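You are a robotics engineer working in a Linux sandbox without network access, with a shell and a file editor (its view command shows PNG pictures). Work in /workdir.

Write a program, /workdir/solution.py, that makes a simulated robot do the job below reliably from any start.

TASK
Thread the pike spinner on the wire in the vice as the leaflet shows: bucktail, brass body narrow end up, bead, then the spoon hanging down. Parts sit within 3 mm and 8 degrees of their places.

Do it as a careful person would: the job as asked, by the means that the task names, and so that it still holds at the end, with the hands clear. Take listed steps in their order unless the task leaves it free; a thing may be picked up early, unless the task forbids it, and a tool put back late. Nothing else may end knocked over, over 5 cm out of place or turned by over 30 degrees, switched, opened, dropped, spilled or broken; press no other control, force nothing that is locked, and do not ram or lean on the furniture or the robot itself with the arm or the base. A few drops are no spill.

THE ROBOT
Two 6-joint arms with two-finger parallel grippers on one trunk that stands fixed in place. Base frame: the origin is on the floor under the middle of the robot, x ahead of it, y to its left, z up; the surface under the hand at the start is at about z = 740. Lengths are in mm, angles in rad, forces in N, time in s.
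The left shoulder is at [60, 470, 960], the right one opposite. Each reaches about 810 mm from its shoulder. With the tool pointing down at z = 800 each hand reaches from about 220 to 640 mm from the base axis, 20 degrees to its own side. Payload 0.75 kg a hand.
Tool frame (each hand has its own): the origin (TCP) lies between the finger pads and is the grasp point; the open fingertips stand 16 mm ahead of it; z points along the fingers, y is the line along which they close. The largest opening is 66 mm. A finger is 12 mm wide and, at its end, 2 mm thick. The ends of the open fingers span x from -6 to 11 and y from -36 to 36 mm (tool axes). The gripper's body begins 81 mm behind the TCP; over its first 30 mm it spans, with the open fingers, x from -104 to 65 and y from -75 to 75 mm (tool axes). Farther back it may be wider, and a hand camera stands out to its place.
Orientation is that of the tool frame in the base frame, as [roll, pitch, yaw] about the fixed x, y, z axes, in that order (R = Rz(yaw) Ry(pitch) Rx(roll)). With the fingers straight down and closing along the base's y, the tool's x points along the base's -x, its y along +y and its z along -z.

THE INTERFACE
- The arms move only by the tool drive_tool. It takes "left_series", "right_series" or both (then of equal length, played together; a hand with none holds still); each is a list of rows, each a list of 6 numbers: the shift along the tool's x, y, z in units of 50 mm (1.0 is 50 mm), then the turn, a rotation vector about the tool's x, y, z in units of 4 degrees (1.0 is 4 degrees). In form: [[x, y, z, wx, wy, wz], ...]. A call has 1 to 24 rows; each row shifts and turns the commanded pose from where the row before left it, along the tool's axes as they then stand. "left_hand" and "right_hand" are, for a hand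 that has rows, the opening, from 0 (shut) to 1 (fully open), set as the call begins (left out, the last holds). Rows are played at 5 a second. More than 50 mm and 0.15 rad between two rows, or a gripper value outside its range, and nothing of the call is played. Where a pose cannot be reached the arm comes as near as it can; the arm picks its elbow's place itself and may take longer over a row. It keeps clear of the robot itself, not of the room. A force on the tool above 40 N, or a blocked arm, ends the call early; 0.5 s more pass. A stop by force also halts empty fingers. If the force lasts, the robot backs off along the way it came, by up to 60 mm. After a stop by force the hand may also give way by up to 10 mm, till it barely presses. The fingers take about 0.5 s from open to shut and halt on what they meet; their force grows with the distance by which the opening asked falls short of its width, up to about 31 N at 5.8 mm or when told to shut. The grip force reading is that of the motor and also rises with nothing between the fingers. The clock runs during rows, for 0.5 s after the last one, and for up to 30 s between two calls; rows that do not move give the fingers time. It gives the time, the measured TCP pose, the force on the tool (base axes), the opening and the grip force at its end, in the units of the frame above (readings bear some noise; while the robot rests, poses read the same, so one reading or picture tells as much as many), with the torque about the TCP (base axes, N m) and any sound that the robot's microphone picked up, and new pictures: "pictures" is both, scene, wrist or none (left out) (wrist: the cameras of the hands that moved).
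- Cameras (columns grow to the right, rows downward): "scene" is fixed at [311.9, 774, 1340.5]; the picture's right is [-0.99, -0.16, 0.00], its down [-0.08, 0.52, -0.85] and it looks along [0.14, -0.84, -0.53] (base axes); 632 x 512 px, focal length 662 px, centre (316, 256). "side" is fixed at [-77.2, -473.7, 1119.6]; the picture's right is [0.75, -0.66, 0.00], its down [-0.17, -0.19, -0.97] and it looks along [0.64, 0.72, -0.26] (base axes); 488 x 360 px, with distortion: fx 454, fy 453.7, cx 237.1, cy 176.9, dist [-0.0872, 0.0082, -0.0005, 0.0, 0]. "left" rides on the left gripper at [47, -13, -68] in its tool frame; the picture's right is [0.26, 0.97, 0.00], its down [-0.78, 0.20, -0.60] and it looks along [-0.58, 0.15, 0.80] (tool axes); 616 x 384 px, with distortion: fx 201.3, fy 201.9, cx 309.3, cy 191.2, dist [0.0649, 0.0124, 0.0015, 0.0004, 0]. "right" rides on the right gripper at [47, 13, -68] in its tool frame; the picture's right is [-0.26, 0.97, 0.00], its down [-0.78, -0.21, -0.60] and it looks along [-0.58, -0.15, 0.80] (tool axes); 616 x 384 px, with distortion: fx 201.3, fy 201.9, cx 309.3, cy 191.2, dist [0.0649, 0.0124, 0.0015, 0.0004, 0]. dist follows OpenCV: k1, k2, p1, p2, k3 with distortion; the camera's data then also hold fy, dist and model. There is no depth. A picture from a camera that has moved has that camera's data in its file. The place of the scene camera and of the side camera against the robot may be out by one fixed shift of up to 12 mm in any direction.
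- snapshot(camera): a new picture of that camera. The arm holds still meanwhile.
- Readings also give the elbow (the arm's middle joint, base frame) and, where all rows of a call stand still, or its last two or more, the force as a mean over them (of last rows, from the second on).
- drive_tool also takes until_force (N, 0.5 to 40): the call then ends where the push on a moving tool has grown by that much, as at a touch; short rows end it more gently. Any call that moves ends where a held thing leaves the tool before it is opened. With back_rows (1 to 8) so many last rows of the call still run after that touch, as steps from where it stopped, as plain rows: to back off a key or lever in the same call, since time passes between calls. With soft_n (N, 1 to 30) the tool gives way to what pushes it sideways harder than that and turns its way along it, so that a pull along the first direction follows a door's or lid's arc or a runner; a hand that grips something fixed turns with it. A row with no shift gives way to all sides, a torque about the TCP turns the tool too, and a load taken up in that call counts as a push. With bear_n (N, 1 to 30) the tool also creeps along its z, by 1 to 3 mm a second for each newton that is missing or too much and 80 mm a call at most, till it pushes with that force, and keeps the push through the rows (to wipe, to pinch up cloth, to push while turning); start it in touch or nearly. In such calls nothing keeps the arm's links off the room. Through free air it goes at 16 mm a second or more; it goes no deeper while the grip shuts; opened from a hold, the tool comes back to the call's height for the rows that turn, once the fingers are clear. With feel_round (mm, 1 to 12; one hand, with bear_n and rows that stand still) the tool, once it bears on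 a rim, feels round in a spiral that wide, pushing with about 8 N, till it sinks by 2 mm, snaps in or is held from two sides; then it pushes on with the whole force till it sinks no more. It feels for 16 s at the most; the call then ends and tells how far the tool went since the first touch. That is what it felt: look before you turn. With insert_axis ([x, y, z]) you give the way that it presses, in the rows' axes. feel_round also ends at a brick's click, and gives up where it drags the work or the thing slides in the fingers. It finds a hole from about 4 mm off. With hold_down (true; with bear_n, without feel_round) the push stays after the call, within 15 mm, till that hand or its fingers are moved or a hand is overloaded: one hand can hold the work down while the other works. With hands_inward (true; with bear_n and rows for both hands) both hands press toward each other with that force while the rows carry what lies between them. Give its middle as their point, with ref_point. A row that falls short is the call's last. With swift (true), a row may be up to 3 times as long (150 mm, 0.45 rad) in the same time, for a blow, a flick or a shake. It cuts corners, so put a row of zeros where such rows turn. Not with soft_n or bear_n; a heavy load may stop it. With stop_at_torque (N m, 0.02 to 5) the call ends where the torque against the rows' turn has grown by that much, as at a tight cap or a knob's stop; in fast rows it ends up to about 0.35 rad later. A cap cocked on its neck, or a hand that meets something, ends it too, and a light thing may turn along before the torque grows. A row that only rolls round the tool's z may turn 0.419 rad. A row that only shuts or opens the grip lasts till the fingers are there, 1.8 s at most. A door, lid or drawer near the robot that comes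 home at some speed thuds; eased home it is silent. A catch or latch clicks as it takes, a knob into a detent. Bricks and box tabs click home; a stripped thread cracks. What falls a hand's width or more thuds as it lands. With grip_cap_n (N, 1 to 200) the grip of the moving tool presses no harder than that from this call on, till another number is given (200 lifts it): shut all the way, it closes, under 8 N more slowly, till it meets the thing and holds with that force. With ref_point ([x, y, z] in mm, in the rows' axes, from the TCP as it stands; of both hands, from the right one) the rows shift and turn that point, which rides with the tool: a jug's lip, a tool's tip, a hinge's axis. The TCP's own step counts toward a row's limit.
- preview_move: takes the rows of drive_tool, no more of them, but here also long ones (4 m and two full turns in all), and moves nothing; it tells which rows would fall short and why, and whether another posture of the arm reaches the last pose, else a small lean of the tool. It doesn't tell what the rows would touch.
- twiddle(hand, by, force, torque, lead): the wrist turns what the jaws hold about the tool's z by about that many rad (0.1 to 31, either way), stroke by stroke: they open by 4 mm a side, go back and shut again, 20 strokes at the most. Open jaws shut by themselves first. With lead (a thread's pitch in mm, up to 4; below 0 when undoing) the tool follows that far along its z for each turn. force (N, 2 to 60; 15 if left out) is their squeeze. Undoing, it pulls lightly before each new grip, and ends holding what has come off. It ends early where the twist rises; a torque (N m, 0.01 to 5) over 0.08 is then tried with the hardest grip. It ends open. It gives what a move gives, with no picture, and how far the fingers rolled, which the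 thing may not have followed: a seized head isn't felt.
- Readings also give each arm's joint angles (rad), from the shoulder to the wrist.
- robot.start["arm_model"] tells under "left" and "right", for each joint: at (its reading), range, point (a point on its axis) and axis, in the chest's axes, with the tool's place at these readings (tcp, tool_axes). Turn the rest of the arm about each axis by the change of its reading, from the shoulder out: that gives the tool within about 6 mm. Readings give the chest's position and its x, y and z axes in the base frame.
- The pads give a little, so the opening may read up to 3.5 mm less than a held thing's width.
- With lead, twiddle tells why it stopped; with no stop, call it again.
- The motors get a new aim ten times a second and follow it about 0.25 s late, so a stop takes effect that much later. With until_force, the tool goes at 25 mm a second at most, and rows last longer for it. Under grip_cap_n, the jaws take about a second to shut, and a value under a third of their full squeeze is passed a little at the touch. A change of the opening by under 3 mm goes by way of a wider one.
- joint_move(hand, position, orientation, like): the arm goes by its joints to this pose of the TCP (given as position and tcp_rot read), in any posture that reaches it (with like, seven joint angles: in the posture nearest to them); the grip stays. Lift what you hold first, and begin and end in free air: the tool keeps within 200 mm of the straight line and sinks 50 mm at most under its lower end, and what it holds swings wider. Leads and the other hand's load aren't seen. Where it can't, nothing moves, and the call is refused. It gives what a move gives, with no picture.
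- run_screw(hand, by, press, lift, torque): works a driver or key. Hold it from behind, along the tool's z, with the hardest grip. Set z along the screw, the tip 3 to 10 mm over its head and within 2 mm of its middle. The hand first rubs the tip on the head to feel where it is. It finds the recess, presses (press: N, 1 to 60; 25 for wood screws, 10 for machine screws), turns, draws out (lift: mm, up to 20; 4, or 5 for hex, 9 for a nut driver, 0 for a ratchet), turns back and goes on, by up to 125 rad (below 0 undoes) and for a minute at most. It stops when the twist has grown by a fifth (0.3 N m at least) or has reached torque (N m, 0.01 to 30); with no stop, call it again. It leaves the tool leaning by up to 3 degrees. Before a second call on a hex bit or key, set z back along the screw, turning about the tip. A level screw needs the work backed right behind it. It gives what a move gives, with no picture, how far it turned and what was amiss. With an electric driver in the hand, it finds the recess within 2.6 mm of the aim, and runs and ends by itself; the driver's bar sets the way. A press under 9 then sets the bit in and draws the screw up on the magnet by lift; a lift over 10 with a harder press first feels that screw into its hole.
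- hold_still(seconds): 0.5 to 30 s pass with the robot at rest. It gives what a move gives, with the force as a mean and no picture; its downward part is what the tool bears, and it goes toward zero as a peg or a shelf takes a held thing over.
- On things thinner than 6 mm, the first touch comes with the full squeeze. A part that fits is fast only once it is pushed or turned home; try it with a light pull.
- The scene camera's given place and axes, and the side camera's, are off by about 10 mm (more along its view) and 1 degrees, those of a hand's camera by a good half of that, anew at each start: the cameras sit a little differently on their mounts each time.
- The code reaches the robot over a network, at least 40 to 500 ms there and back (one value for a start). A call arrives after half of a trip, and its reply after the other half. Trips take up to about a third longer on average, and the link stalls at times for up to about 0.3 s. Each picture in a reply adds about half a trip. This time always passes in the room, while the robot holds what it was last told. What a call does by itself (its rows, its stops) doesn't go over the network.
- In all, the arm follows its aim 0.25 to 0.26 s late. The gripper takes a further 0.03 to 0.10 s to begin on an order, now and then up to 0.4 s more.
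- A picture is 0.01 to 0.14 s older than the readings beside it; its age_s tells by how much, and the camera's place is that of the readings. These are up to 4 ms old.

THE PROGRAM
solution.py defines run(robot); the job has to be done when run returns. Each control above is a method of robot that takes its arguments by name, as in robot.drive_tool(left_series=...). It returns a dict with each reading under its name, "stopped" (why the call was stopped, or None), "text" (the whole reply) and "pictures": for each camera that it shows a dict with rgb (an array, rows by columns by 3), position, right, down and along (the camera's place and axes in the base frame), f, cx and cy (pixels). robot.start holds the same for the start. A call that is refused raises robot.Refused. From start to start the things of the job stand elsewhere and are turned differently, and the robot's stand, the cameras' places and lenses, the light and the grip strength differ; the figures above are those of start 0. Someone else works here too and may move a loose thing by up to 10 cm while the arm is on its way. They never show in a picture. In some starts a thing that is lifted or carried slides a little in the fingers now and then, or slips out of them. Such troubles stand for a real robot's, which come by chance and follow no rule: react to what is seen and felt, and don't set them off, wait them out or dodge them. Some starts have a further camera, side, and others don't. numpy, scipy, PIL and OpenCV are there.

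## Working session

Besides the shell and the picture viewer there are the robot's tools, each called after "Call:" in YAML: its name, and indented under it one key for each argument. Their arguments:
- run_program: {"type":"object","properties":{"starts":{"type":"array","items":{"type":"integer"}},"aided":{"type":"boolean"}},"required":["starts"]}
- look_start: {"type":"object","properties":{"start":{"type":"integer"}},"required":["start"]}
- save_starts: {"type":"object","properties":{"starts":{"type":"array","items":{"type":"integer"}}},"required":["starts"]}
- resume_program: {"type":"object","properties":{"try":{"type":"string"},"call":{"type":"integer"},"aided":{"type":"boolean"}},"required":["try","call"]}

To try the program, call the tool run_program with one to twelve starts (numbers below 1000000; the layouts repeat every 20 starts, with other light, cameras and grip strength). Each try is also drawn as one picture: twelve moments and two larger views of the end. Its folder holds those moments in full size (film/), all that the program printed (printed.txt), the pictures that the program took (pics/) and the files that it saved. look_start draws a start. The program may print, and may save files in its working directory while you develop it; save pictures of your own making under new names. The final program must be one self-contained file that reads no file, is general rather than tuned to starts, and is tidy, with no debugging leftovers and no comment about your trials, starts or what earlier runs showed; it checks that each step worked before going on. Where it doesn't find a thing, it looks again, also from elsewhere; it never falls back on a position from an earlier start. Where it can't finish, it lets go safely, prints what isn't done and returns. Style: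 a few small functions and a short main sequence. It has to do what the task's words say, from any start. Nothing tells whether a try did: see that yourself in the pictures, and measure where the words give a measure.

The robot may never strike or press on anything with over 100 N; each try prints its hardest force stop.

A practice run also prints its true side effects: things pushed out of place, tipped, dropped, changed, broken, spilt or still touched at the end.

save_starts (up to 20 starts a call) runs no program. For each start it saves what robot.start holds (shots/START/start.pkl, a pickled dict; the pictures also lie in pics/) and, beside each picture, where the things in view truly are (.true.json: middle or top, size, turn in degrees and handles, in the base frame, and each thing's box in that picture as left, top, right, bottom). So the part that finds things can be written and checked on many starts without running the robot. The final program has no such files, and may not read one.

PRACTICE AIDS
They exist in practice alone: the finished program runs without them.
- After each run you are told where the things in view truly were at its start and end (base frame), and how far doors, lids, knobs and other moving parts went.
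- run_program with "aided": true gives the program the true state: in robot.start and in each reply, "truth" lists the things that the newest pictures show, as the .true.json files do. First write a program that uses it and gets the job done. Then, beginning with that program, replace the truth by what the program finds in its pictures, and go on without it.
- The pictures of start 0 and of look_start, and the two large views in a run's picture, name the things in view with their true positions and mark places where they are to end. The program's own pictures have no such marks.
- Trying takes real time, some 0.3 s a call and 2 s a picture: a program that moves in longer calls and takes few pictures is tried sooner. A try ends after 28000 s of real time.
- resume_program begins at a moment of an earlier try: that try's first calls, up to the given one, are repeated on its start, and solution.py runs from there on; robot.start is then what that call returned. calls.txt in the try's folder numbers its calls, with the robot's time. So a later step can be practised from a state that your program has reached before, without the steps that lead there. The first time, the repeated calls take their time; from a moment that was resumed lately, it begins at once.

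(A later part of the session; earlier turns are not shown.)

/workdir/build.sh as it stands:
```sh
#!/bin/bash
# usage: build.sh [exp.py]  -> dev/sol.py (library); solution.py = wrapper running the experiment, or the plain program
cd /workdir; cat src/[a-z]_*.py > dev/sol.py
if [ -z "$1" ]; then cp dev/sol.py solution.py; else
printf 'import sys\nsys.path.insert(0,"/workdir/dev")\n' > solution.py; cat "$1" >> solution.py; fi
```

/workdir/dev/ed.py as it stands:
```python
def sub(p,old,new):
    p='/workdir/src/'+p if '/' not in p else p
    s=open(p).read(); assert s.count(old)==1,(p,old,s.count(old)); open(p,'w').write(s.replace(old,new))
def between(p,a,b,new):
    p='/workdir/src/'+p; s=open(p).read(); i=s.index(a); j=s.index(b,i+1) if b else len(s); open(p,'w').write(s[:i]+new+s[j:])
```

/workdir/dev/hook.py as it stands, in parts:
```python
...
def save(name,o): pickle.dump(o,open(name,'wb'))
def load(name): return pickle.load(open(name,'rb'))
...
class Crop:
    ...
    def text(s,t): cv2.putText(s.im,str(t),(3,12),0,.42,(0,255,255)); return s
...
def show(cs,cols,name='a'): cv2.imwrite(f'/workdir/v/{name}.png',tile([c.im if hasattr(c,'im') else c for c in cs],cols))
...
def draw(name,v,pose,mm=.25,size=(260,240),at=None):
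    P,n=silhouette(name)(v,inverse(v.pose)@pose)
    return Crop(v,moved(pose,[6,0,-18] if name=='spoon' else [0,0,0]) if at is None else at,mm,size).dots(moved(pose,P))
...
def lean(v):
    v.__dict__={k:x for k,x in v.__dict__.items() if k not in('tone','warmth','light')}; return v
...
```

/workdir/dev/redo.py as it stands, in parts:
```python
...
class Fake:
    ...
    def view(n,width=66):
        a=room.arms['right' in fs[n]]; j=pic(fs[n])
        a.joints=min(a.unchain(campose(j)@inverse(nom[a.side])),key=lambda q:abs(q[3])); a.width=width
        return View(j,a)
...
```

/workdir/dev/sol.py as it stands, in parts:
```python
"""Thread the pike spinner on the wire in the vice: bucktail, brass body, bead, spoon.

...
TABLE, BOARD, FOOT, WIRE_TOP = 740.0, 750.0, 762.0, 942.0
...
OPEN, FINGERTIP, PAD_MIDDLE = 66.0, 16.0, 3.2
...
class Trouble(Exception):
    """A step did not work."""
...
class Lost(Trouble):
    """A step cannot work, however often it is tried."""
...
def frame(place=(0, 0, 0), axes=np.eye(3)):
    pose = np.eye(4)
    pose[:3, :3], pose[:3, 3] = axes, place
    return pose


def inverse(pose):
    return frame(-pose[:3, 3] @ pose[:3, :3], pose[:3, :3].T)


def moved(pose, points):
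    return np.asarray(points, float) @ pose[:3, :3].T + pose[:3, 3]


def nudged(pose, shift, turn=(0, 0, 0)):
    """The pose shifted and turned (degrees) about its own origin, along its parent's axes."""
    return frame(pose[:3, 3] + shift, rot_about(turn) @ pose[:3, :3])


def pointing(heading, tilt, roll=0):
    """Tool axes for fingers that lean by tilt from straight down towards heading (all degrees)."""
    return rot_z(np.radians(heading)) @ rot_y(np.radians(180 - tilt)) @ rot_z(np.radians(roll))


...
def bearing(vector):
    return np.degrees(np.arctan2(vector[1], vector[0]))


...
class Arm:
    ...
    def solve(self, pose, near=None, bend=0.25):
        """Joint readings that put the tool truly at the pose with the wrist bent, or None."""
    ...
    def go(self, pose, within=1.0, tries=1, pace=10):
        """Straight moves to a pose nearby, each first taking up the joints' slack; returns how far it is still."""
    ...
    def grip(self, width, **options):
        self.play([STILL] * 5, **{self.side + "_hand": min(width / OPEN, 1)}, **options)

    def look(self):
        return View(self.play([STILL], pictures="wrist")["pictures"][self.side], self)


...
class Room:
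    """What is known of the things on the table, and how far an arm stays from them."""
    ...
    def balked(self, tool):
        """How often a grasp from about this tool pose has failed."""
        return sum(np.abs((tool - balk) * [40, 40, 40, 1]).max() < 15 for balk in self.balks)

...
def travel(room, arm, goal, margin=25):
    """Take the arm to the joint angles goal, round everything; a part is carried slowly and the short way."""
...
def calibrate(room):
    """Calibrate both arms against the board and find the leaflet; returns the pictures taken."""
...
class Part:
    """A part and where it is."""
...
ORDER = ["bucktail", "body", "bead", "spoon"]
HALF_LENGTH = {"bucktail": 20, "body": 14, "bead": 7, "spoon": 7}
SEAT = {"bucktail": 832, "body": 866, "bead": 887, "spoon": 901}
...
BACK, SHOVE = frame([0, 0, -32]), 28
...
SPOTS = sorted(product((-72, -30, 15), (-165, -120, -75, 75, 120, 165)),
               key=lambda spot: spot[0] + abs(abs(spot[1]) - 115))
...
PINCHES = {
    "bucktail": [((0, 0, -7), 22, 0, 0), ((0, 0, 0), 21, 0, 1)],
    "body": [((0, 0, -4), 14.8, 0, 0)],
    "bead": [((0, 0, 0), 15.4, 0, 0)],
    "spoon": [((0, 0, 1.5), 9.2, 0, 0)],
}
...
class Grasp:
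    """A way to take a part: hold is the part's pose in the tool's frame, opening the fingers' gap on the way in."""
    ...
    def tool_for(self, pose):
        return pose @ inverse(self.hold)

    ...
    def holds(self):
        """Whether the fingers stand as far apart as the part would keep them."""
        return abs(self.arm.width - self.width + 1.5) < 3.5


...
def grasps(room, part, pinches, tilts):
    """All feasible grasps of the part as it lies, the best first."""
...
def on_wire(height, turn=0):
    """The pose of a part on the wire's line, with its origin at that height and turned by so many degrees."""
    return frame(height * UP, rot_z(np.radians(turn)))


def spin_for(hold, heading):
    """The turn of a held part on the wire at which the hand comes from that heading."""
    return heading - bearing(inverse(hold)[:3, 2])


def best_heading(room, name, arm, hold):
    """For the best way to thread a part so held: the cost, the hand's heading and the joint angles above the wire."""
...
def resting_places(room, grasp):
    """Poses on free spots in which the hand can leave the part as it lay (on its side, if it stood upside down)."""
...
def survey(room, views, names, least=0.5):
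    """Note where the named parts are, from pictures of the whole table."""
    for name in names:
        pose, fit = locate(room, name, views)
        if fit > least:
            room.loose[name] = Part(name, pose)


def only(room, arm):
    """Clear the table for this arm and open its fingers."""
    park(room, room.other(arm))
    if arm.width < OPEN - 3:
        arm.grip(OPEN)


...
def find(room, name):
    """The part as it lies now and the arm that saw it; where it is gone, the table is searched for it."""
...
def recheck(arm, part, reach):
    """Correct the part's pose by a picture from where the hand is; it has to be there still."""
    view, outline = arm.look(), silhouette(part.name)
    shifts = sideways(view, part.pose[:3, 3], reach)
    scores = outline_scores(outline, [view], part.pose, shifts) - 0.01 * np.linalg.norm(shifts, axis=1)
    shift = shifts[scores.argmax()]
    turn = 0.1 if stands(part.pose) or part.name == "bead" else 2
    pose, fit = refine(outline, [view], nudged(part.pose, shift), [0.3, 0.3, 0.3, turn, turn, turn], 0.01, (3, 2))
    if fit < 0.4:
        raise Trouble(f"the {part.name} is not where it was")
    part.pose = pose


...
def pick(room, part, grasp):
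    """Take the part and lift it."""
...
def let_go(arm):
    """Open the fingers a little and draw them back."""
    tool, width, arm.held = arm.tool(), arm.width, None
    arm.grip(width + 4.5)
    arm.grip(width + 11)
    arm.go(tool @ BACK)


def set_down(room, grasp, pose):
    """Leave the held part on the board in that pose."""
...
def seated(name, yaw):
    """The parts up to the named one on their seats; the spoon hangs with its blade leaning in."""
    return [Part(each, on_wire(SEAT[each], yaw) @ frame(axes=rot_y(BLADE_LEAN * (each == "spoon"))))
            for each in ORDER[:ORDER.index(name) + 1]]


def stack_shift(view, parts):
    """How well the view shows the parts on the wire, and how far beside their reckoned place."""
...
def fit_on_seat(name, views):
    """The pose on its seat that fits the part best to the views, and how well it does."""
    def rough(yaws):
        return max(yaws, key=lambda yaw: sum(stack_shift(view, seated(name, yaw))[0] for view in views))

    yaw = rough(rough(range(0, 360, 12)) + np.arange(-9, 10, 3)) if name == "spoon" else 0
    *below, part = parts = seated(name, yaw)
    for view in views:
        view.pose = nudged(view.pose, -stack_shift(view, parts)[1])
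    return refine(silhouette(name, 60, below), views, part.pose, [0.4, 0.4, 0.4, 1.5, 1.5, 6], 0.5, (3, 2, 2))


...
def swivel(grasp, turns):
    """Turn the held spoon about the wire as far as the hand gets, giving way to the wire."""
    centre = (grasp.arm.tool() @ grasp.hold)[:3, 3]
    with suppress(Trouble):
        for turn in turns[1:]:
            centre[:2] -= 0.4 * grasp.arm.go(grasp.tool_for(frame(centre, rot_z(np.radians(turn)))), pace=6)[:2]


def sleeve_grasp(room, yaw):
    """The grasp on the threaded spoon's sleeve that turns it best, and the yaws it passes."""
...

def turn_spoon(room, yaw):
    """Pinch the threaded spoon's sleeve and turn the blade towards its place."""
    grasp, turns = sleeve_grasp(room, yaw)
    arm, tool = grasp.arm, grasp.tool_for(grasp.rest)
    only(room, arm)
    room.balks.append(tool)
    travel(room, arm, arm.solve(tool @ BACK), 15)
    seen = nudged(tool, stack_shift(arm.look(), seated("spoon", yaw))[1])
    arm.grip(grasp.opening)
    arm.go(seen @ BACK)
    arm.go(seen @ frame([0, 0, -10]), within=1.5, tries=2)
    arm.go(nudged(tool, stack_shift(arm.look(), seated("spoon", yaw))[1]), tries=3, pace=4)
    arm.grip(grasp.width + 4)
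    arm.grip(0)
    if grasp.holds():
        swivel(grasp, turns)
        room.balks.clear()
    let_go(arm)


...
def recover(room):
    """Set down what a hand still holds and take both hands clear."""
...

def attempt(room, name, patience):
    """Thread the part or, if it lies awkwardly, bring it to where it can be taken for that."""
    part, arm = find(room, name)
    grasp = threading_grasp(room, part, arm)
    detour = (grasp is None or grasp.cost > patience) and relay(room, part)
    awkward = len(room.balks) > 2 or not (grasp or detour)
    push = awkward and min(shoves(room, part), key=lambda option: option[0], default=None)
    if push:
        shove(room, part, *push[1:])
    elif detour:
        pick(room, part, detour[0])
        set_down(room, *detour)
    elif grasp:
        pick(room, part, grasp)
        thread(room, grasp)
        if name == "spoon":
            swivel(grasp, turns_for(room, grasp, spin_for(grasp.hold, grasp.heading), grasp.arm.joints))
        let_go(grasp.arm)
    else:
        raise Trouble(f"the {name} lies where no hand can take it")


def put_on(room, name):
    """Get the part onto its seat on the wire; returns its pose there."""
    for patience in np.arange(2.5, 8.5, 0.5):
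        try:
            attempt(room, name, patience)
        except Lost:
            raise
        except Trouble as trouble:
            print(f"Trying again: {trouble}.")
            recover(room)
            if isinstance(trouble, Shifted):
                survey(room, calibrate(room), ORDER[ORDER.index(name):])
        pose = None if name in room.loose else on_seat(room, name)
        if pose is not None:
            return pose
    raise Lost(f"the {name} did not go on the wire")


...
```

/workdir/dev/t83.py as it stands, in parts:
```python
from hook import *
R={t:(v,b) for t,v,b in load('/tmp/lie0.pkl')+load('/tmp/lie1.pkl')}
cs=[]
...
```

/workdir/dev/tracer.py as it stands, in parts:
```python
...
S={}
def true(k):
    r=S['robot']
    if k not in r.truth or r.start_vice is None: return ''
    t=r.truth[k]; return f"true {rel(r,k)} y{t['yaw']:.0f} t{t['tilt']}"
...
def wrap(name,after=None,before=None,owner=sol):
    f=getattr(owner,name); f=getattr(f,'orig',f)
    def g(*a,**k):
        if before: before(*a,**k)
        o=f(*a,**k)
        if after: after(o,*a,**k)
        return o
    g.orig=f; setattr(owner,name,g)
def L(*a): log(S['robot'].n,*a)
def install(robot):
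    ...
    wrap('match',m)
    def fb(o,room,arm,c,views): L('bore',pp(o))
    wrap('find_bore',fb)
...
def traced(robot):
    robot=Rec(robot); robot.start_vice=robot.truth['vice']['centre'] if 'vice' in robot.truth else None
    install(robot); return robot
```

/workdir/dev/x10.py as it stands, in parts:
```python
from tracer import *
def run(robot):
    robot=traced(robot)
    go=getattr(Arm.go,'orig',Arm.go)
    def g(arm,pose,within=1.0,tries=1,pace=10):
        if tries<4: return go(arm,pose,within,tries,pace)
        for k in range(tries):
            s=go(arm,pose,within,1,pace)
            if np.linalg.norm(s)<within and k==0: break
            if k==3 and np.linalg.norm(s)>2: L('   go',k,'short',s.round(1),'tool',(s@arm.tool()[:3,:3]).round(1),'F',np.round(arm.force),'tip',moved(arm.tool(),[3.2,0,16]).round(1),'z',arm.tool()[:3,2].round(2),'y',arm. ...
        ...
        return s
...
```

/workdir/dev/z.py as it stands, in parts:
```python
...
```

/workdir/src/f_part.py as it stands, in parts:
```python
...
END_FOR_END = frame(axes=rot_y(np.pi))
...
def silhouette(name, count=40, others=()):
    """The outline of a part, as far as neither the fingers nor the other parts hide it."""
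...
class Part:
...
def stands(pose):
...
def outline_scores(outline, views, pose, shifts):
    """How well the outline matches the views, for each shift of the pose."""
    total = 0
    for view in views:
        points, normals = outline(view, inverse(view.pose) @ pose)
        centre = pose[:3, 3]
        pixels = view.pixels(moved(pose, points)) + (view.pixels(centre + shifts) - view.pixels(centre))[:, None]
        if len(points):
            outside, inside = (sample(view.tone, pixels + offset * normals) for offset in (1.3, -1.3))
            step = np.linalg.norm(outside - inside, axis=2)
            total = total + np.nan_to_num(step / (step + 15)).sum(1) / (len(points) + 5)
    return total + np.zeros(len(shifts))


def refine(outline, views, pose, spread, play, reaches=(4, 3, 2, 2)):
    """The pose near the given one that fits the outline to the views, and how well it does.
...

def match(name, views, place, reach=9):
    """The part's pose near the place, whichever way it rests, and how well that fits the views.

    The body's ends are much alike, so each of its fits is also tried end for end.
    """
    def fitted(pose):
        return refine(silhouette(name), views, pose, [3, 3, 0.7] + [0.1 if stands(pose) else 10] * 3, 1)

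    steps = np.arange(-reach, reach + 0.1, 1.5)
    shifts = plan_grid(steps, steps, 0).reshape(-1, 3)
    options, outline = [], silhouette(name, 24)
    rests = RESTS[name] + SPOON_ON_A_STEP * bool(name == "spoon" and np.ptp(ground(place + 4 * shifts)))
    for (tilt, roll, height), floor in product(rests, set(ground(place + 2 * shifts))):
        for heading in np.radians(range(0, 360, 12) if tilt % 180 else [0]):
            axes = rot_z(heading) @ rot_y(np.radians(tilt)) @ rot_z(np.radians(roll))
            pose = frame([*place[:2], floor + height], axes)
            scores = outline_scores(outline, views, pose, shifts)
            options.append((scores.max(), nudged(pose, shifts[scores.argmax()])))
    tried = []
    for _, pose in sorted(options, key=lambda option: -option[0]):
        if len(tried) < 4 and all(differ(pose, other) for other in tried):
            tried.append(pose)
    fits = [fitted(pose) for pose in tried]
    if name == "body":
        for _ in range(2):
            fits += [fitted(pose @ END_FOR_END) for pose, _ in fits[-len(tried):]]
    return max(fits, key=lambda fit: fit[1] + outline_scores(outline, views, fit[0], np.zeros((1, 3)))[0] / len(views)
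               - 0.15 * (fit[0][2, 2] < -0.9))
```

View /workdir/v/a.png

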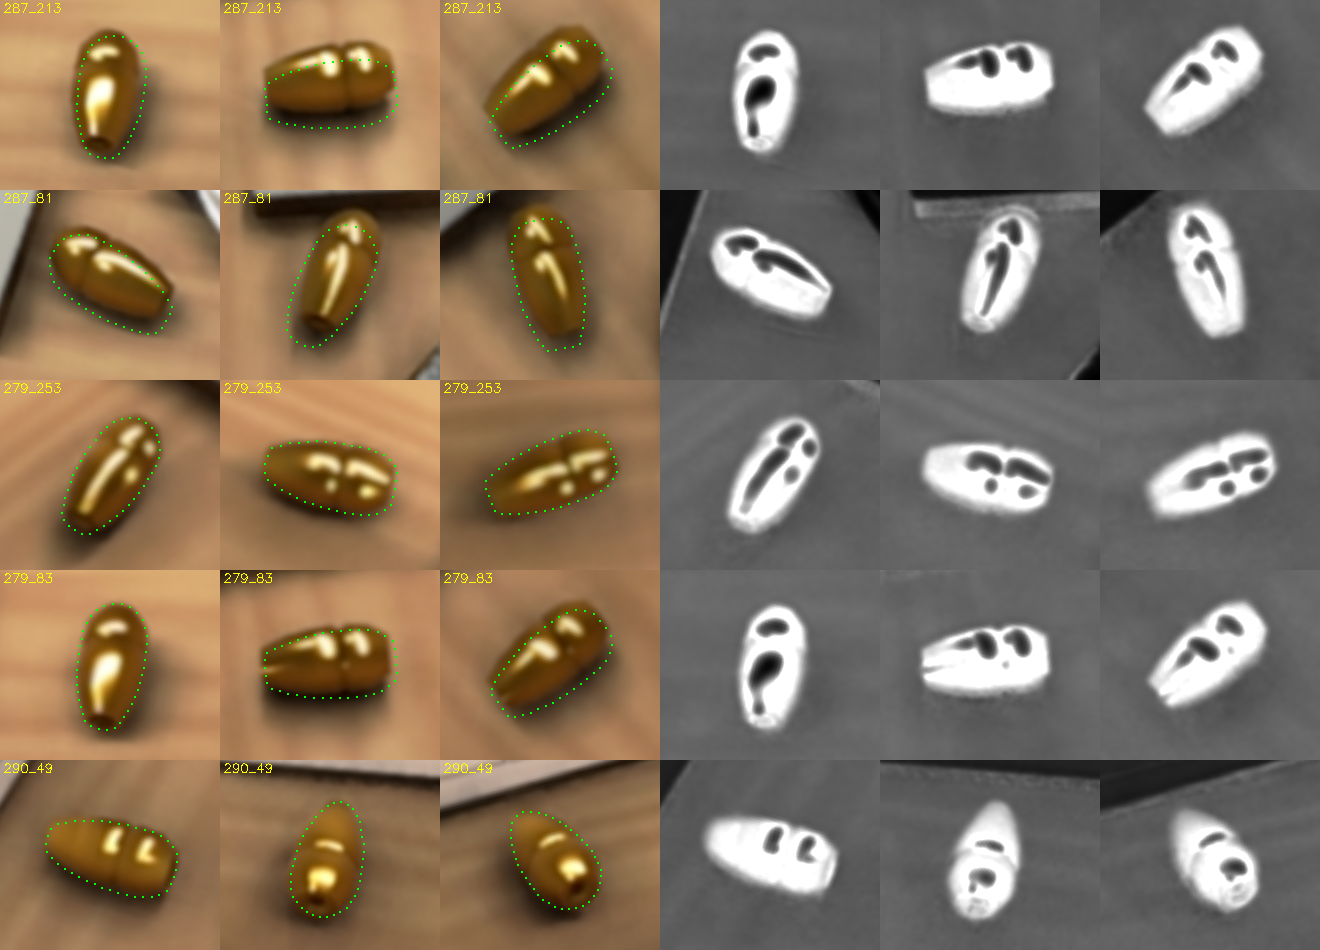

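```bash
cd /workdir/dev && python - <<'E'
from ed import *
sub('f_part.py','''            step = np.linalg.norm(outside - inside, axis=2)
''','''            step = np.linalg.norm(outside - inside, axis=2) if inside.ndim == 3 else np.maximum(outside - inside, 0)
''')
sub('f_part.py','''def match(name, views''','''def unshaded(view, name):
    """The view as it is best searched for the part; the body goes by its lack of blue, which leaves out its shadow."""
    if name == "body":
        view, (red, green, blue) = copy(view), np.moveaxis(view.rgb, -1, 0)
        view.rgb = view.tone = 200 * (blue + 10) / (red + green + 20)
    return view


def match(name, views''')
sub('f_part.py','''    steps = np.arange(-reach, reach + 0.1, 1.5)
    shifts = plan''','''    views, steps = [unshaded(view, name) for view in views], np.arange(-reach, reach + 0.1, 1.5)
    shifts = plan''')
sub('f_part.py','''        for _ in range(2):
            fits += [fitted(pose @ END_FOR_END) for pose, _ in fits[-len(tried):]]
''','''        fits += [fitted(pose @ END_FOR_END) for pose, _ in fits]
''')
E
cd .. && ./build.sh dev/x10.py && cd dev && cat > t84.py <<'E'
from hook import *
import sys
k=int(sys.argv[1]); R=[]
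for tag,vs,b0 in load(f'/tmp/lie{k}.pkl'):
    p=b0[0][:3,3]
    rng=np.random.default_rng(1); ps=[p+np.r_[rng.uniform(-4,4,2),0] for _ in range(4)]
    b=[match('body',vs,q) for q in ps]
    best=max(b,key=lambda o:o[1]); 
    def s(o): return f'{o[1]:.2f}'+(' ' if o[0][:3,2]@best[0][:3,2]>.97 else '!' if o[0][:3,2]@best[0][:3,2]<-.8 else '?')
    sp=[3,3,.7]+[.1 if stands(best[0]) else 10]*3
    fl=refine(silhouette('body'),[unshaded(v,'body') for v in vs],best[0]@END_FOR_END,sp,1)
    r=[refine(silhouette('body'),vs,o[0],sp,1,(2,2)) for o in(best,fl)]
    print(tag.ljust(8),*map(s,b),'| flip',s(fl),'rgb',*map(s,r),'old',s(b0),'stands'*int(stands(best[0])),flush=True)
    R.append((tag,[lean(v) for v in vs],best))
save(f'/tmp/new{k}.pkl',R)
E
(OMP_NUM_THREADS=1 python t84.py 0 > /tmp/o0 & OMP_NUM_THREADS=1 python t84.py 1 > /tmp/o1; wait); cat /tmp/o0 /tmp/o1
```

```text
279x     0.93  0.92  0.89  0.92  | flip 0.69! rgb 0.76  0.63! old 0.96  
279_189  0.87  0.87  0.88  0.88  | flip 0.68! rgb 0.87  0.66! old 0.93  
279_253  0.89  0.89  0.90  0.89  | flip 0.65! rgb 0.91  0.75! old 0.90  
279_83   0.93  0.93  0.93  0.93  | flip 0.63! rgb 0.96  0.64! old 0.82  
280_144  0.98  0.99  0.99  0.98  | flip 0.67! rgb 0.92  0.62! old 0.93  
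280_204  0.99  0.98  0.99  0.98  | flip 0.62! rgb 0.93  0.62! old 0.95  
280_84   0.82  0.80  0.85  0.81  | flip 0.62! rgb 0.95  0.62! old 0.93  
285_144  0.96  0.94  0.93  0.96  | flip 0.62! rgb 0.95  0.63! old 0.97  
285_206  0.96  0.96  0.95  0.95  | flip 0.64! rgb 0.97  0.64! old 0.95  
285_80   0.90  0.92  0.89  0.92  | flip 0.64! rgb 0.94  0.66! old 0.95  
286_171  0.93  0.93  0.93  0.93  | flip 0.62! rgb 0.97  0.70! old 0.98  
286_233  0.96  0.94  0.95  0.96  | flip 0.62! rgb 0.95  0.66! old 0.97  
286_83   0.94  0.94  0.95  0.95  | flip 0.59! rgb 0.95  0.55! old 0.96  
287_142  0.98  0.98  0.98  0.98  | flip 0.66! rgb 0.88  0.56! old 0.89  
287_49   0.92  0.92  0.92  0.92  | flip 0.57! rgb 0.47  0.64! old 0.82  stands
289_112  0.97  0.97  0.97  0.96  | flip 0.63! rgb 0.93  0.67! old 0.93  
289_206  0.95  0.94  0.94  0.95  | flip 0.63! rgb 0.94  0.66! old 0.95  
289_49   0.72  0.70  0.72  0.70  | flip 0.57! rgb 0.81  0.74! old 0.84  stands
290_136  0.93  0.94  0.93  0.92  | flip 0.57! rgb 0.82  0.54! old 0.84  
290_195  0.98  0.97  0.98  0.98  | flip 0.59! rgb 0.95  0.66! old 0.96  
290_49   0.93  0.90  0.93  0.93  | flip 0.67! rgb 0.87  0.62! old 0.87  
291_141  0.94  0.96  0.94  0.95  | flip 0.68! rgb 0.97  0.70! old 0.97  
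291_204  0.97  0.96  0.96  0.96  | flip 0.57! rgb 0.86  0.67! old 0.94  
291_79   0.98  0.97  0.98  0.98  | flip 0.62! rgb 0.92  0.68! old 0.94  
293_138  0.88  0.88  0.88  0.87  | flip 0.57! rgb 0.93  0.67! old 0.95  
293_49   0.70  0.71  0.70  0.71  | flip 0.53! rgb 0.79  0.68! old 0.79  stands
294_110  0.93  0.92  0.93  0.92  | flip 0.64! rgb 0.93  0.57! old 0.96  
294_176  0.88  0.90  0.89  0.89  | flip 0.68! rgb 0.88  0.62! old 0.90  
294_49   0.93  0.93  0.93  0.93  | flip 0.67! rgb 0.50  0.68! old 0.78  stands
279_158  0.90  0.90  0.90  0.90  | flip 0.63! rgb 0.97  0.58! old 0.98  
279_222  0.95  0.96  0.97  0.96  | flip 0.67! rgb 0.85  0.58! old 0.87  
279_49   0.82  0.82  0.82  0.80  | flip 0.54! rgb 0.47  0.64! old 0.86  stands
280_114  0.99  0.99  0.99  0.99  | flip 0.68! rgb 0.92  0.57! old 0.93  
280_174  0.98  0.97  0.99  0.98  | flip 0.68! rgb 0.81  0.68! old 0.87  
280_49   0.92  0.92  0.93  0.92  | flip 0.55! rgb 0.64  0.78! old 0.89  stands
285_112  0.91  0.92  0.89  0.93  | flip 0.62! rgb 0.96  0.61! old 0.96  
285_173  0.97  0.97  0.97  0.97  | flip 0.64! rgb 0.95  0.65! old 0.99  
285_49   0.95  0.94  0.97  0.95  | flip 0.67! rgb 0.91  0.61! old 0.92  
286_112  0.94  0.95  0.98  0.95  | flip 0.58! rgb 0.97  0.63! old 0.97  
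286_201  0.99  0.97  0.98  0.97  | flip 0.61! rgb 0.94  0.61! old 0.95  
286_49   0.93  0.93  0.93  0.93  | flip 0.66! rgb 0.89  0.72! old 0.87  stands
287_110  0.97  0.96  0.97  0.99  | flip 0.56! rgb 0.83  0.53! old 0.95  
287_213  0.88  0.88  0.88  0.87  | flip 0.67! rgb 0.56  0.54! old 0.76  
287_81   0.95  0.92  0.95  0.95  | flip 0.69! rgb 0.81  0.67! old 0.69  
289_176  0.97  0.98  0.97  0.97  | flip 0.67! rgb 0.87  0.59! old 0.92  
289_267  0.96  0.96  0.96  0.96  | flip 0.61! rgb 0.91  0.66! old 0.94  
289_80   0.88  0.88  0.86  0.87  | flip 0.63! rgb 0.95  0.68! old 0.96  
290_163  0.91  0.92  0.89  0.91  | flip 0.63! rgb 0.82  0.52! old 0.86  
290_257  0.97  0.97  0.98  0.98  | flip 0.68! rgb 0.98  0.63! old 0.98  
291_111  0.93  0.90  0.91  0.93  | flip 0.67! rgb 0.93  0.67! old 0.85  
291_172  0.92  0.93  0.93  0.93  | flip 0.62! rgb 0.93  0.68! old 0.95  
291_49   0.88  0.89  0.88  0.88  | flip 0.57! rgb 0.63  0.65! old 0.88  stands
293_106  0.88  0.87  0.88  0.88  | flip 0.57! rgb 0.82  0.73! old 0.93  
293_199  0.87  0.87  0.87  0.90  | flip 0.56! rgb 0.84  0.53! old 0.84  
293_83   0.86  0.87  0.89  0.84  | flip 0.62! rgb 0.83  0.72! old 0.93  
294_141  1.00  1.00  1.00  1.00  | flip 0.62! rgb 0.93  0.61! old 0.96  
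294_206  0.99  0.98  0.97  0.99  | flip 0.67! rgb 0.84  0.65! old 0.89  
294_81   0.96  0.96  0.95  0.96  | flip 0.61! rgb 0.94  0.60! old 0.95  
```

```bash
cd /workdir/dev && cat > t85.py <<'E'
from hook import *
O={t:(v,b) for t,v,b in load('/tmp/lie0.pkl')+load('/tmp/lie1.pkl')}
R={t:(v,b) for t,v,b in load('/tmp/new0.pkl')+load('/tmp/new1.pkl')}
D=np.array([R[t][1][0][:3,3]-O[t][1][0][:3,3] for t in R if O[t][1][1]>.88 and not stands(R[t][1][0])]); print(D.mean(0),D.std(0),np.abs(D).max(0))
for t in R:
    if stands(R[t][1][0]): print(t,R[t][1][0][:3,3],O[t][1][0][:3,3])
cs=[]
for t in('287_49','294_49','279_49','289_49','293_49'):
    vs,b=R[t]
    for v in vs: cs.append(draw('body',v,O[t][1][0],.22,(220,190),b[0][:3,3]).text(t))
    for v in vs:
        w=copy(v); w.rgb=np.repeat(unshaded(v,'body').rgb[...,None]*2.3,3,2)
        cs.append(draw('body',w,b[0],.22,(220,190)))
show(cs,6)
E
python t85.py
```

```text
[ 0.23 -0.12 -0.74] [0.34 0.46 0.41] [0.76 0.84 1.41]
287_49 [  20.61 -178.4   761.61] [  18.16 -180.28  764.42]
289_49 [ -19.39 -155.81  761.04] [ -19.84 -156.9   762.23]
293_49 [-27.87 216.01 753.03] [-27.74 216.08 754.02]
294_49 [-142.7    30.16  752.45] [-144.49   27.77  754.28]
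279_49 [ -65.24 -210.41  761.07] [ -66.74 -208.4   763.67]
280_49 [ -95.2  -105.77  760.5 ] [ -96.53 -106.82  761.66]
286_49 [-98.25 182.09 763.16] [-99.19 182.2  764.2 ]
291_49 [-91.86  72.98 762.48] [-93.07  73.69 763.79]
```

View /workdir/v/a.png

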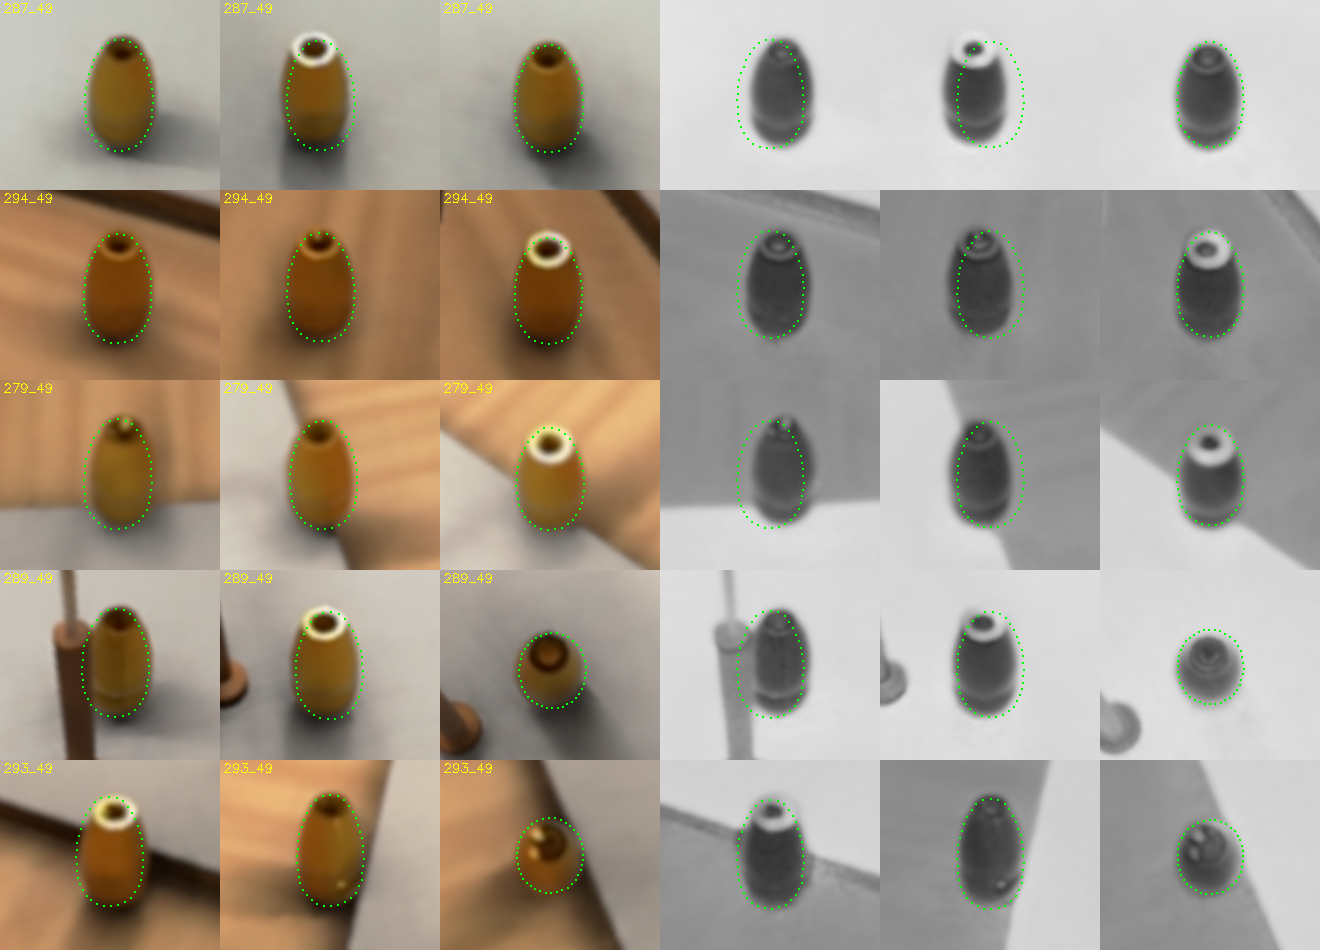

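```bash
cd /workdir/dev && python - <<'E'
from ed import *
sub('f_part.py','''        view.rgb = view.tone = 200 * (blue + 10) / (red + green + 20)
''','''        blueness = 200 * (blue + 10) / (red + green + 20)
        view.rgb = view.tone = (blueness + cv2.erode(blueness, cv2.getStructuringElement(cv2.MORPH_CROSS, (3, 3)))) / 2
''')
E
cd .. && ./build.sh dev/x10.py && cd dev && (OMP_NUM_THREADS=1 python t84.py 0 > /tmp/o0 & OMP_NUM_THREADS=1 python t84.py 1 > /tmp/o1; wait); cat /tmp/o0 /tmp/o1 | awk '{m=$2; for(i=3;i<=5;i++) if($i+0<m+0) m=$i; if (m-$8<0.22 || /stands/ || $2$3$4$5 ~ /[!?]/) print}'; python t85.py
```

```text
279_253  0.94  0.93  0.89  0.90  | flip 0.71! rgb 0.92  0.78! old 0.90  
287_49   0.93  0.93  0.93  0.93  | flip 0.70! rgb 0.72  0.67! old 0.82  stands
289_49   0.78  0.78  0.78  0.78  | flip 0.64! rgb 0.82  0.68! old 0.84  stands
293_49   0.78  0.78  0.78  0.79  | flip 0.57! rgb 0.80  0.68! old 0.79  stands
294_176  0.94  0.94  0.95  0.93  | flip 0.73! rgb 0.88  0.64! old 0.90  
294_49   0.93  0.93  0.93  0.93  | flip 0.72! rgb 0.80  0.65! old 0.78  stands
279_49   0.87  0.87  0.87  0.87  | flip 0.61! rgb 0.69  0.70! old 0.86  stands
280_49   0.95  0.95  0.95  0.95  | flip 0.65! rgb 0.89  0.79! old 0.89  stands
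286_49   0.90  0.90  0.90  0.90  | flip 0.71! rgb 0.87  0.77! old 0.87  stands
287_213  0.89  0.89  0.89  0.88  | flip 0.67! rgb 0.95  0.61! old 0.76  
291_49   0.89  0.88  0.89  0.89  | flip 0.58! rgb 0.88  0.67! old 0.88  stands
[-0.5   0.1   0.42] [0.4  0.47 0.42] [1.46 1.05 1.41]
287_49 [  19.15 -179.46  763.54] [  18.16 -180.28  764.42]
289_49 [ -19.92 -156.5   761.81] [ -19.84 -156.9   762.23]
293_49 [-27.76 216.28 753.25] [-27.74 216.08 754.02]
294_49 [-143.92   28.48  754.1 ] [-144.49   27.77  754.28]
279_49 [ -65.94 -209.29  762.74] [ -66.74 -208.4   763.67]
280_49 [ -95.92 -106.77  762.26] [ -96.53 -106.82  761.66]
286_49 [-99.76 182.37 764.58] [-99.19 182.2  764.2 ]
291_49 [-93.3   73.66 763.61] [-93.07  73.69 763.79]
```

```bash
cd /workdir/dev && python - <<'E'
from ed import *
sub('i_pick.py','''    view, outline = arm.look(), silhouette(part.name)
''','''    view, outline = unshaded(arm.look(), part.name), silhouette(part.name)
''')
sub('l_turn.py','''    """The pose on its seat that fits the part best to the views, and how well it does."""
''','''    """The pose on its seat that fits the part best to the views (the body's either way up), and how well it does."""
''')
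sub('l_turn.py','''    return refine(silhouette(name, 60, below), views, part.pose, [0.4, 0.4, 0.4, 1.5, 1.5, 6], 0.5, (3, 2, 2))
''','''    fits = [refine(silhouette(name, 60, below), views, pose, [0.4, 0.4, 0.4, 1.5, 1.5, 6], 0.5, (3, 2, 2))
            for pose in [part.pose] + [part.pose @ END_FOR_END] * (name == "body")]
    return max(fits, key=lambda fit: fit[1])
''')
between('l_turn.py','def turn_spoon(',None,'''def pinch_on_wire(room, grasp):
    """Shut the fingers on a threaded part; tells whether they hold it."""
    arm, tool = grasp.arm, grasp.tool_for(grasp.rest)
    parts = seated(grasp.name, bearing(grasp.rest[:3, 0]))
    only(room, arm)
    room.balks.append(tool)
    travel(room, arm, arm.solve(tool @ BACK), 15)
    seen = nudged(tool, stack_shift(arm.look(), parts)[1])
    arm.grip(grasp.opening)
    arm.go(seen @ BACK)
    arm.go(seen @ frame([0, 0, -10]), within=1.5, tries=2)
    arm.go(nudged(tool, stack_shift(arm.look(), parts)[1]), tries=3, pace=4)
    arm.grip(grasp.width + 4)
    arm.grip(0)
    return grasp.holds()


def turn_spoon(room, yaw):
    """Pinch the threaded spoon's sleeve and turn the blade towards its place."""
    grasp, turns = sleeve_grasp(room, yaw)
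    if pinch_on_wire(room, grasp):
        swivel(grasp, turns)
        room.balks.clear()
    let_go(grasp.arm)


def unthreading_grasp(room):
    """The best grasp on a body that sits on the wire upside down."""
    options, (point, width, *_) = [], PINCHES["body"][0]
    for arm, tilt in product(room.arms, (60, 75, 90)):
        axes = pointing(0, tilt)
        hold = inverse(frame(moved(END_FOR_END, point) - axes @ [PAD_MIDDLE, 0, FINGERTIP - 7], axes))
        way = best_heading(room, "body", arm, hold)
        if way:
            upright = on_wire(SEAT["body"], spin_for(hold, way[1]))
            body, cost = Part("body", upright @ END_FOR_END), way[0] + 2 * room.balked(upright @ inverse(hold))
            options.append(Grasp(body, arm, hold @ END_FOR_END, point, width, width + 16, cost))
    if not options:
        raise Lost("the body sits upside down, and no hand gets at it")
    return min(options, key=lambda grasp: grasp.cost)


''')
sub('m_main.py','''def attempt(room''','''def unthread_body(room):
    """Take a body that sits upside down off the wire, and lay it on the board."""
    print("Trying again: the body sits upside down.")
    grasp = unthreading_grasp(room)
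    if not pinch_on_wire(room, grasp):
        raise Trouble("the body is not between the fingers")
    grasp.arm.held, grasp.rest = grasp, frame([*SPOTS[0], BOARD + HALF_LENGTH["body"]], grasp.rest[:3, :3])
    room.balks.clear()
    recover(room)


def attempt(room''')
sub('m_main.py','''    """Get the part onto its seat on the wire; returns its pose there."""
    for patience in np.arange(2.5, 8.5, 0.5):
        try:
            attempt(room, name, patience)
''','''    """Get the part onto its seat on the wire, the right way up; returns its pose there."""
    pose = None
    for patience in np.arange(2.5, 8.5, 0.5):
        try:
            if pose is None:
                attempt(room, name, patience)
            else:
                unthread_body(room)
''')
sub('m_main.py','''        if pose is not None:
            return pose
    raise Lost(f"the {name} did not''','''        if pose is not None and pose[2, 2] > 0:
            return pose
    raise Lost(f"the {name} did not''')
E
tail -c 200 ../src/l_turn.py | cat -A | tail -4; head -5 ../src/m_main.py
python - <<'E'
from ed import *
sub('/workdir/dev/tracer.py','''    def fb(o,''','''    def rf(o,outline,views,pose,*a):
        if traceback.extract_stack()[-3].name=='recheck': S['rf']=round(o[1],2)
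    wrap('refine',rf)
    wrap('recheck',lambda o,arm,part,reach: L('  recheck',part.name,S['rf'],(part.pose[:3,3]-S['p0']).round(1)),lambda arm,part,reach: S.update(p0=part.pose[:3,3].copy()))
    def fb(o,''')
E
cat > x12.py <<'E'
from tracer import *
def run(robot):
    robot=traced(robot)
    room=Room(robot); sol.survey(room,calibrate(room),ORDER)
    put_on(room,'bucktail')
    for k in range(3):
        if not stands(room.loose['body'].pose): break
        try:
            part,arm=sol.find(room,'body')
            for g in sorted(grasps(room,part,PINCHES['body'],range(-180,180,12)),key=lambda g:g.cost+3*abs(g.hold[2,2]))[:8]:
                h=copy(g); h.rest=g.rest@END_FOR_END; h.hold=g.hold@END_FOR_END
                opts=[o for o in islice(resting_places(room,h),8) if o[0]<1]
                if opts: break
            sol.pick(room,part,g); sol.set_down(room,g,opts[0][1]@END_FOR_END)
        except Trouble as e: print(e); recover(room); break
    m=sol.match; S['flip']=True
    def wrong(name,views,place,reach=9):
        o=m(name,views,place,reach)
        return (o[0]@END_FOR_END,o[1]) if name=='body' and S['flip'] and not stands(o[0]) else o
    wrong.orig=m.orig; sol.match=wrong
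    wrap('unthread_body',before=lambda room: S.update(flip=False))
    try: put_on(room,'body')
    except Trouble as e: print('LOST',e)
    recover(room); print(true('body'))
E
cd .. && ./build.sh dev/x12.py && python -c "import solution"; awk 'length>120' dev/sol.py
```

```text
        raise Lost("the body sits upside down, and no hand gets at it")$
    return min(options, key=lambda grasp: grasp.cost)$
$
$
# ---------------------------------------------------------------- the job

def put_back(room, grasp):
    """Leave the held part on the first free spot of the board that the hand gets to, or where it came from."""
    lift_off(grasp)
```

Call:
run_program:
  starts: [285,290,293,286,297,283]
  aided: true

```text
start 285: the program ran to its end; ended at 509 s after 268 calls; force stops 0; side effects: none; picture: runs/057_start285/film.png
truly, at the start (base frame, mm): yellow bucktail middle [522.0, 154.0, 770.0], turned -144.0 degrees; brass spinner body middle [533.0, -285.0, 747.0], turned 23.0 degrees; red bead middle [543.0, -201.0, 757.0], turned -83.0 degrees; spinner spoon middle [367.0, -37.0, 744.0], turned 27.0 degrees; spinner vice middle [520.0, -50.0, 846.0], turned -90.0 degrees; spinner board middle [520.0, -50.0, 779.0], turned -90.0 degrees
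truly, at the end (base frame, mm): yellow bucktail middle [519.0, -44.0, 832.0], turned 126.0 degrees; brass spinner body middle [520.0, -45.0, 866.0], turned -101.0 degrees; red bead middle [543.0, -201.0, 757.0], turned -83.0 degrees; spinner spoon middle [367.0, -37.0, 744.0], turned 27.0 degrees
166 Trying again: the body sits upside down.
true [  0.   5. 866.] y-101 t0

start 290: the program ran to its end; ended at 679 s after 332 calls; force stops 0; side effects: none; picture: runs/057_start290/film.png
truly, at the start (base frame, mm): yellow bucktail middle [423.0, -34.0, 770.0], turned 1.0 degrees; brass spinner body middle [668.0, 159.0, 747.0], turned -99.0 degrees; red bead middle [547.0, 281.0, 747.0], turned 64.0 degrees; spinner spoon middle [437.0, 9.0, 758.0], turned 152.0 degrees; spinner vice middle [520.0, 50.0, 846.0], turned -90.0 degrees; spinner board middle [520.0, 50.0, 779.0], turned -90.0 degrees
truly, at the end (base frame, mm): yellow bucktail middle [519.0, 49.0, 832.0], turned 45.0 degrees; brass spinner body middle [520.0, 50.0, 866.0], turned -57.0 degrees; red bead middle [547.0, 281.0, 747.0], turned 64.0 degrees; spinner spoon middle [433.0, 14.0, 758.0], turned 161.0 degrees
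164 Trying again: the body sits upside down.
219 Trying again: the right hand stopped: stopped in row 11 (right hand): the held thing left the tool; the comman
true [  0.   0. 866.] y-57 t0

start 293: the program ran to its end; ended at 700 s after 353 calls; force stops 0; side effects: none; picture: runs/057_start293/film.png
truly, at the start (base frame, mm): yellow bucktail middle [514.0, -72.0, 770.0], turned 14.0 degrees; brass spinner body middle [541.0, 218.0, 754.0], turned -138.0 degrees; red bead middle [452.0, 23.0, 747.0], turned -11.0 degrees; spinner spoon middle [488.0, -251.0, 744.0], turned 59.0 degrees; spinner vice middle [570.0, 0.0, 846.0], turned -90.0 degrees; spinner board middle [570.0, 0.0, 779.0], turned -90.0 degrees
truly, at the end (base frame, mm): yellow bucktail middle [568.0, 0.0, 832.0], turned 66.0 degrees; brass spinner body middle [708.0, -6.0, 747.0], turned 26.0 degrees; red bead middle [452.0, 23.0, 747.0], turned -11.0 degrees; spinner spoon middle [488.0, -251.0, 744.0], turned 59.0 degrees
241 Trying again: the body lies where no hand can take it.
252 Trying again: the body lies where no hand can take it.
263 Trying again: the body lies where no hand can take it.
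274 Trying again: the body lies where no hand can take it.
285 Trying again: the body lies where no hand can take it.
296 Trying again: the body lies where no hand can take it.
307 Trying again: the body lies where no hand can take it.
318 Trying again: the body lies where no hand can take it.
329 Trying again: the body lies where no hand can take it.
340 Trying again: the body lies where no hand can take it.
351 Trying again: the body lies where no hand can take it.
LOST the body did not go on the wire
true [138.  -6. 747.] y26 t93

start 286: the program crashed; ended at 241 s after 128 calls; force stops 0; side effects: spinner body is still touched; picture: runs/057_start286/film.png
truly, at the start (base frame, mm): yellow bucktail middle [422.0, 239.0, 770.0], turned -6.0 degrees; brass spinner body middle [420.0, 331.0, 764.0], turned 60.0 degrees; red bead middle [383.0, -41.0, 747.0], turned 105.0 degrees; spinner spoon middle [590.0, 213.0, 758.0], turned 137.0 degrees; spinner vice middle [520.0, 150.0, 846.0], turned -90.0 degrees; spinner board middle [520.0, 150.0, 779.0], turned -90.0 degrees; pike spinner leaflet middle [771.0, 164.0, 873.0], turned -84.0 degrees
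truly, at the end (base frame, mm): yellow bucktail middle [521.0, 151.0, 832.0], turned 16.0 degrees; brass spinner body middle [433.0, 356.0, 792.0], turned 60.0 degrees; red bead middle [383.0, -41.0, 747.0], turned 105.0 degrees; spinner spoon middle [590.0, 213.0, 758.0], turned 137.0 degrees; spinner vice middle [520.0, 150.0, 846.0], turned -90.0 degrees; spinner board middle [520.0, 150.0, 779.0], turned -90.0 degrees; pike spinner leaflet middle [771.0, 164.0, 873.0], turned -84.0 degrees
Traceback (most recent call last):
  File "solution.py", line 16, in run
    sol.pick(room,part,g); sol.set_down(room,g,opts[0][1]@END_FOR_END)
                                               ~~~~^^^
IndexError: list index out of range

start 297: the program ran to its end; ended at 663 s after 292 calls; force stops 0; side effects: none; picture: runs/057_start297/film.png
truly, at the start (base frame, mm): yellow bucktail middle [566.0, 226.0, 770.0], turned -46.0 degrees; brass spinner body middle [560.0, 158.0, 764.0], turned 7.0 degrees; red bead middle [500.0, -21.0, 747.0], turned 70.0 degrees; spinner spoon middle [490.0, -152.0, 748.0], turned -98.0 degrees; spinner vice middle [620.0, 50.0, 846.0], turned -90.0 degrees; spinner board middle [620.0, 50.0, 779.0], turned -90.0 degrees
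truly, at the end (base frame, mm): yellow bucktail middle [620.0, 49.0, 832.0], turned -24.0 degrees; brass spinner body middle [620.0, 48.0, 866.0], turned -58.0 degrees; red bead middle [500.0, -21.0, 747.0], turned 70.0 degrees; spinner spoon middle [490.0, -152.0, 748.0], turned -98.0 degrees
197 Trying again: the body sits upside down.
true [  0.  -2. 866.] y-58 t0

start 283: the program ran to its end; ended at 541 s after 295 calls; force stops 0; side effects: none; picture: runs/057_start283/film.png
truly, at the start (base frame, mm): yellow bucktail middle [429.0, -101.0, 770.0], turned 26.0 degrees; brass spinner body middle [430.0, -150.0, 764.0], turned -8.0 degrees; red bead middle [611.0, 155.0, 757.0], turned -137.0 degrees; spinner spoon middle [378.0, -58.0, 744.0], turned 147.0 degrees; spinner vice middle [520.0, -50.0, 846.0], turned -90.0 degrees; spinner board middle [520.0, -50.0, 779.0], turned -90.0 degrees; pike spinner leaflet middle [770.0, -36.0, 873.0], turned -88.0 degrees
truly, at the end (base frame, mm): yellow bucktail middle [519.0, -49.0, 832.0], turned 77.0 degrees; brass spinner body middle [520.0, -50.0, 866.0], turned -176.0 degrees; red bead middle [611.0, 155.0, 757.0], turned -137.0 degrees; spinner spoon middle [378.0, -58.0, 744.0], turned 147.0 degrees
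202 Trying again: the body sits upside down.
true [  0.   0. 866.] y-176 t0
```

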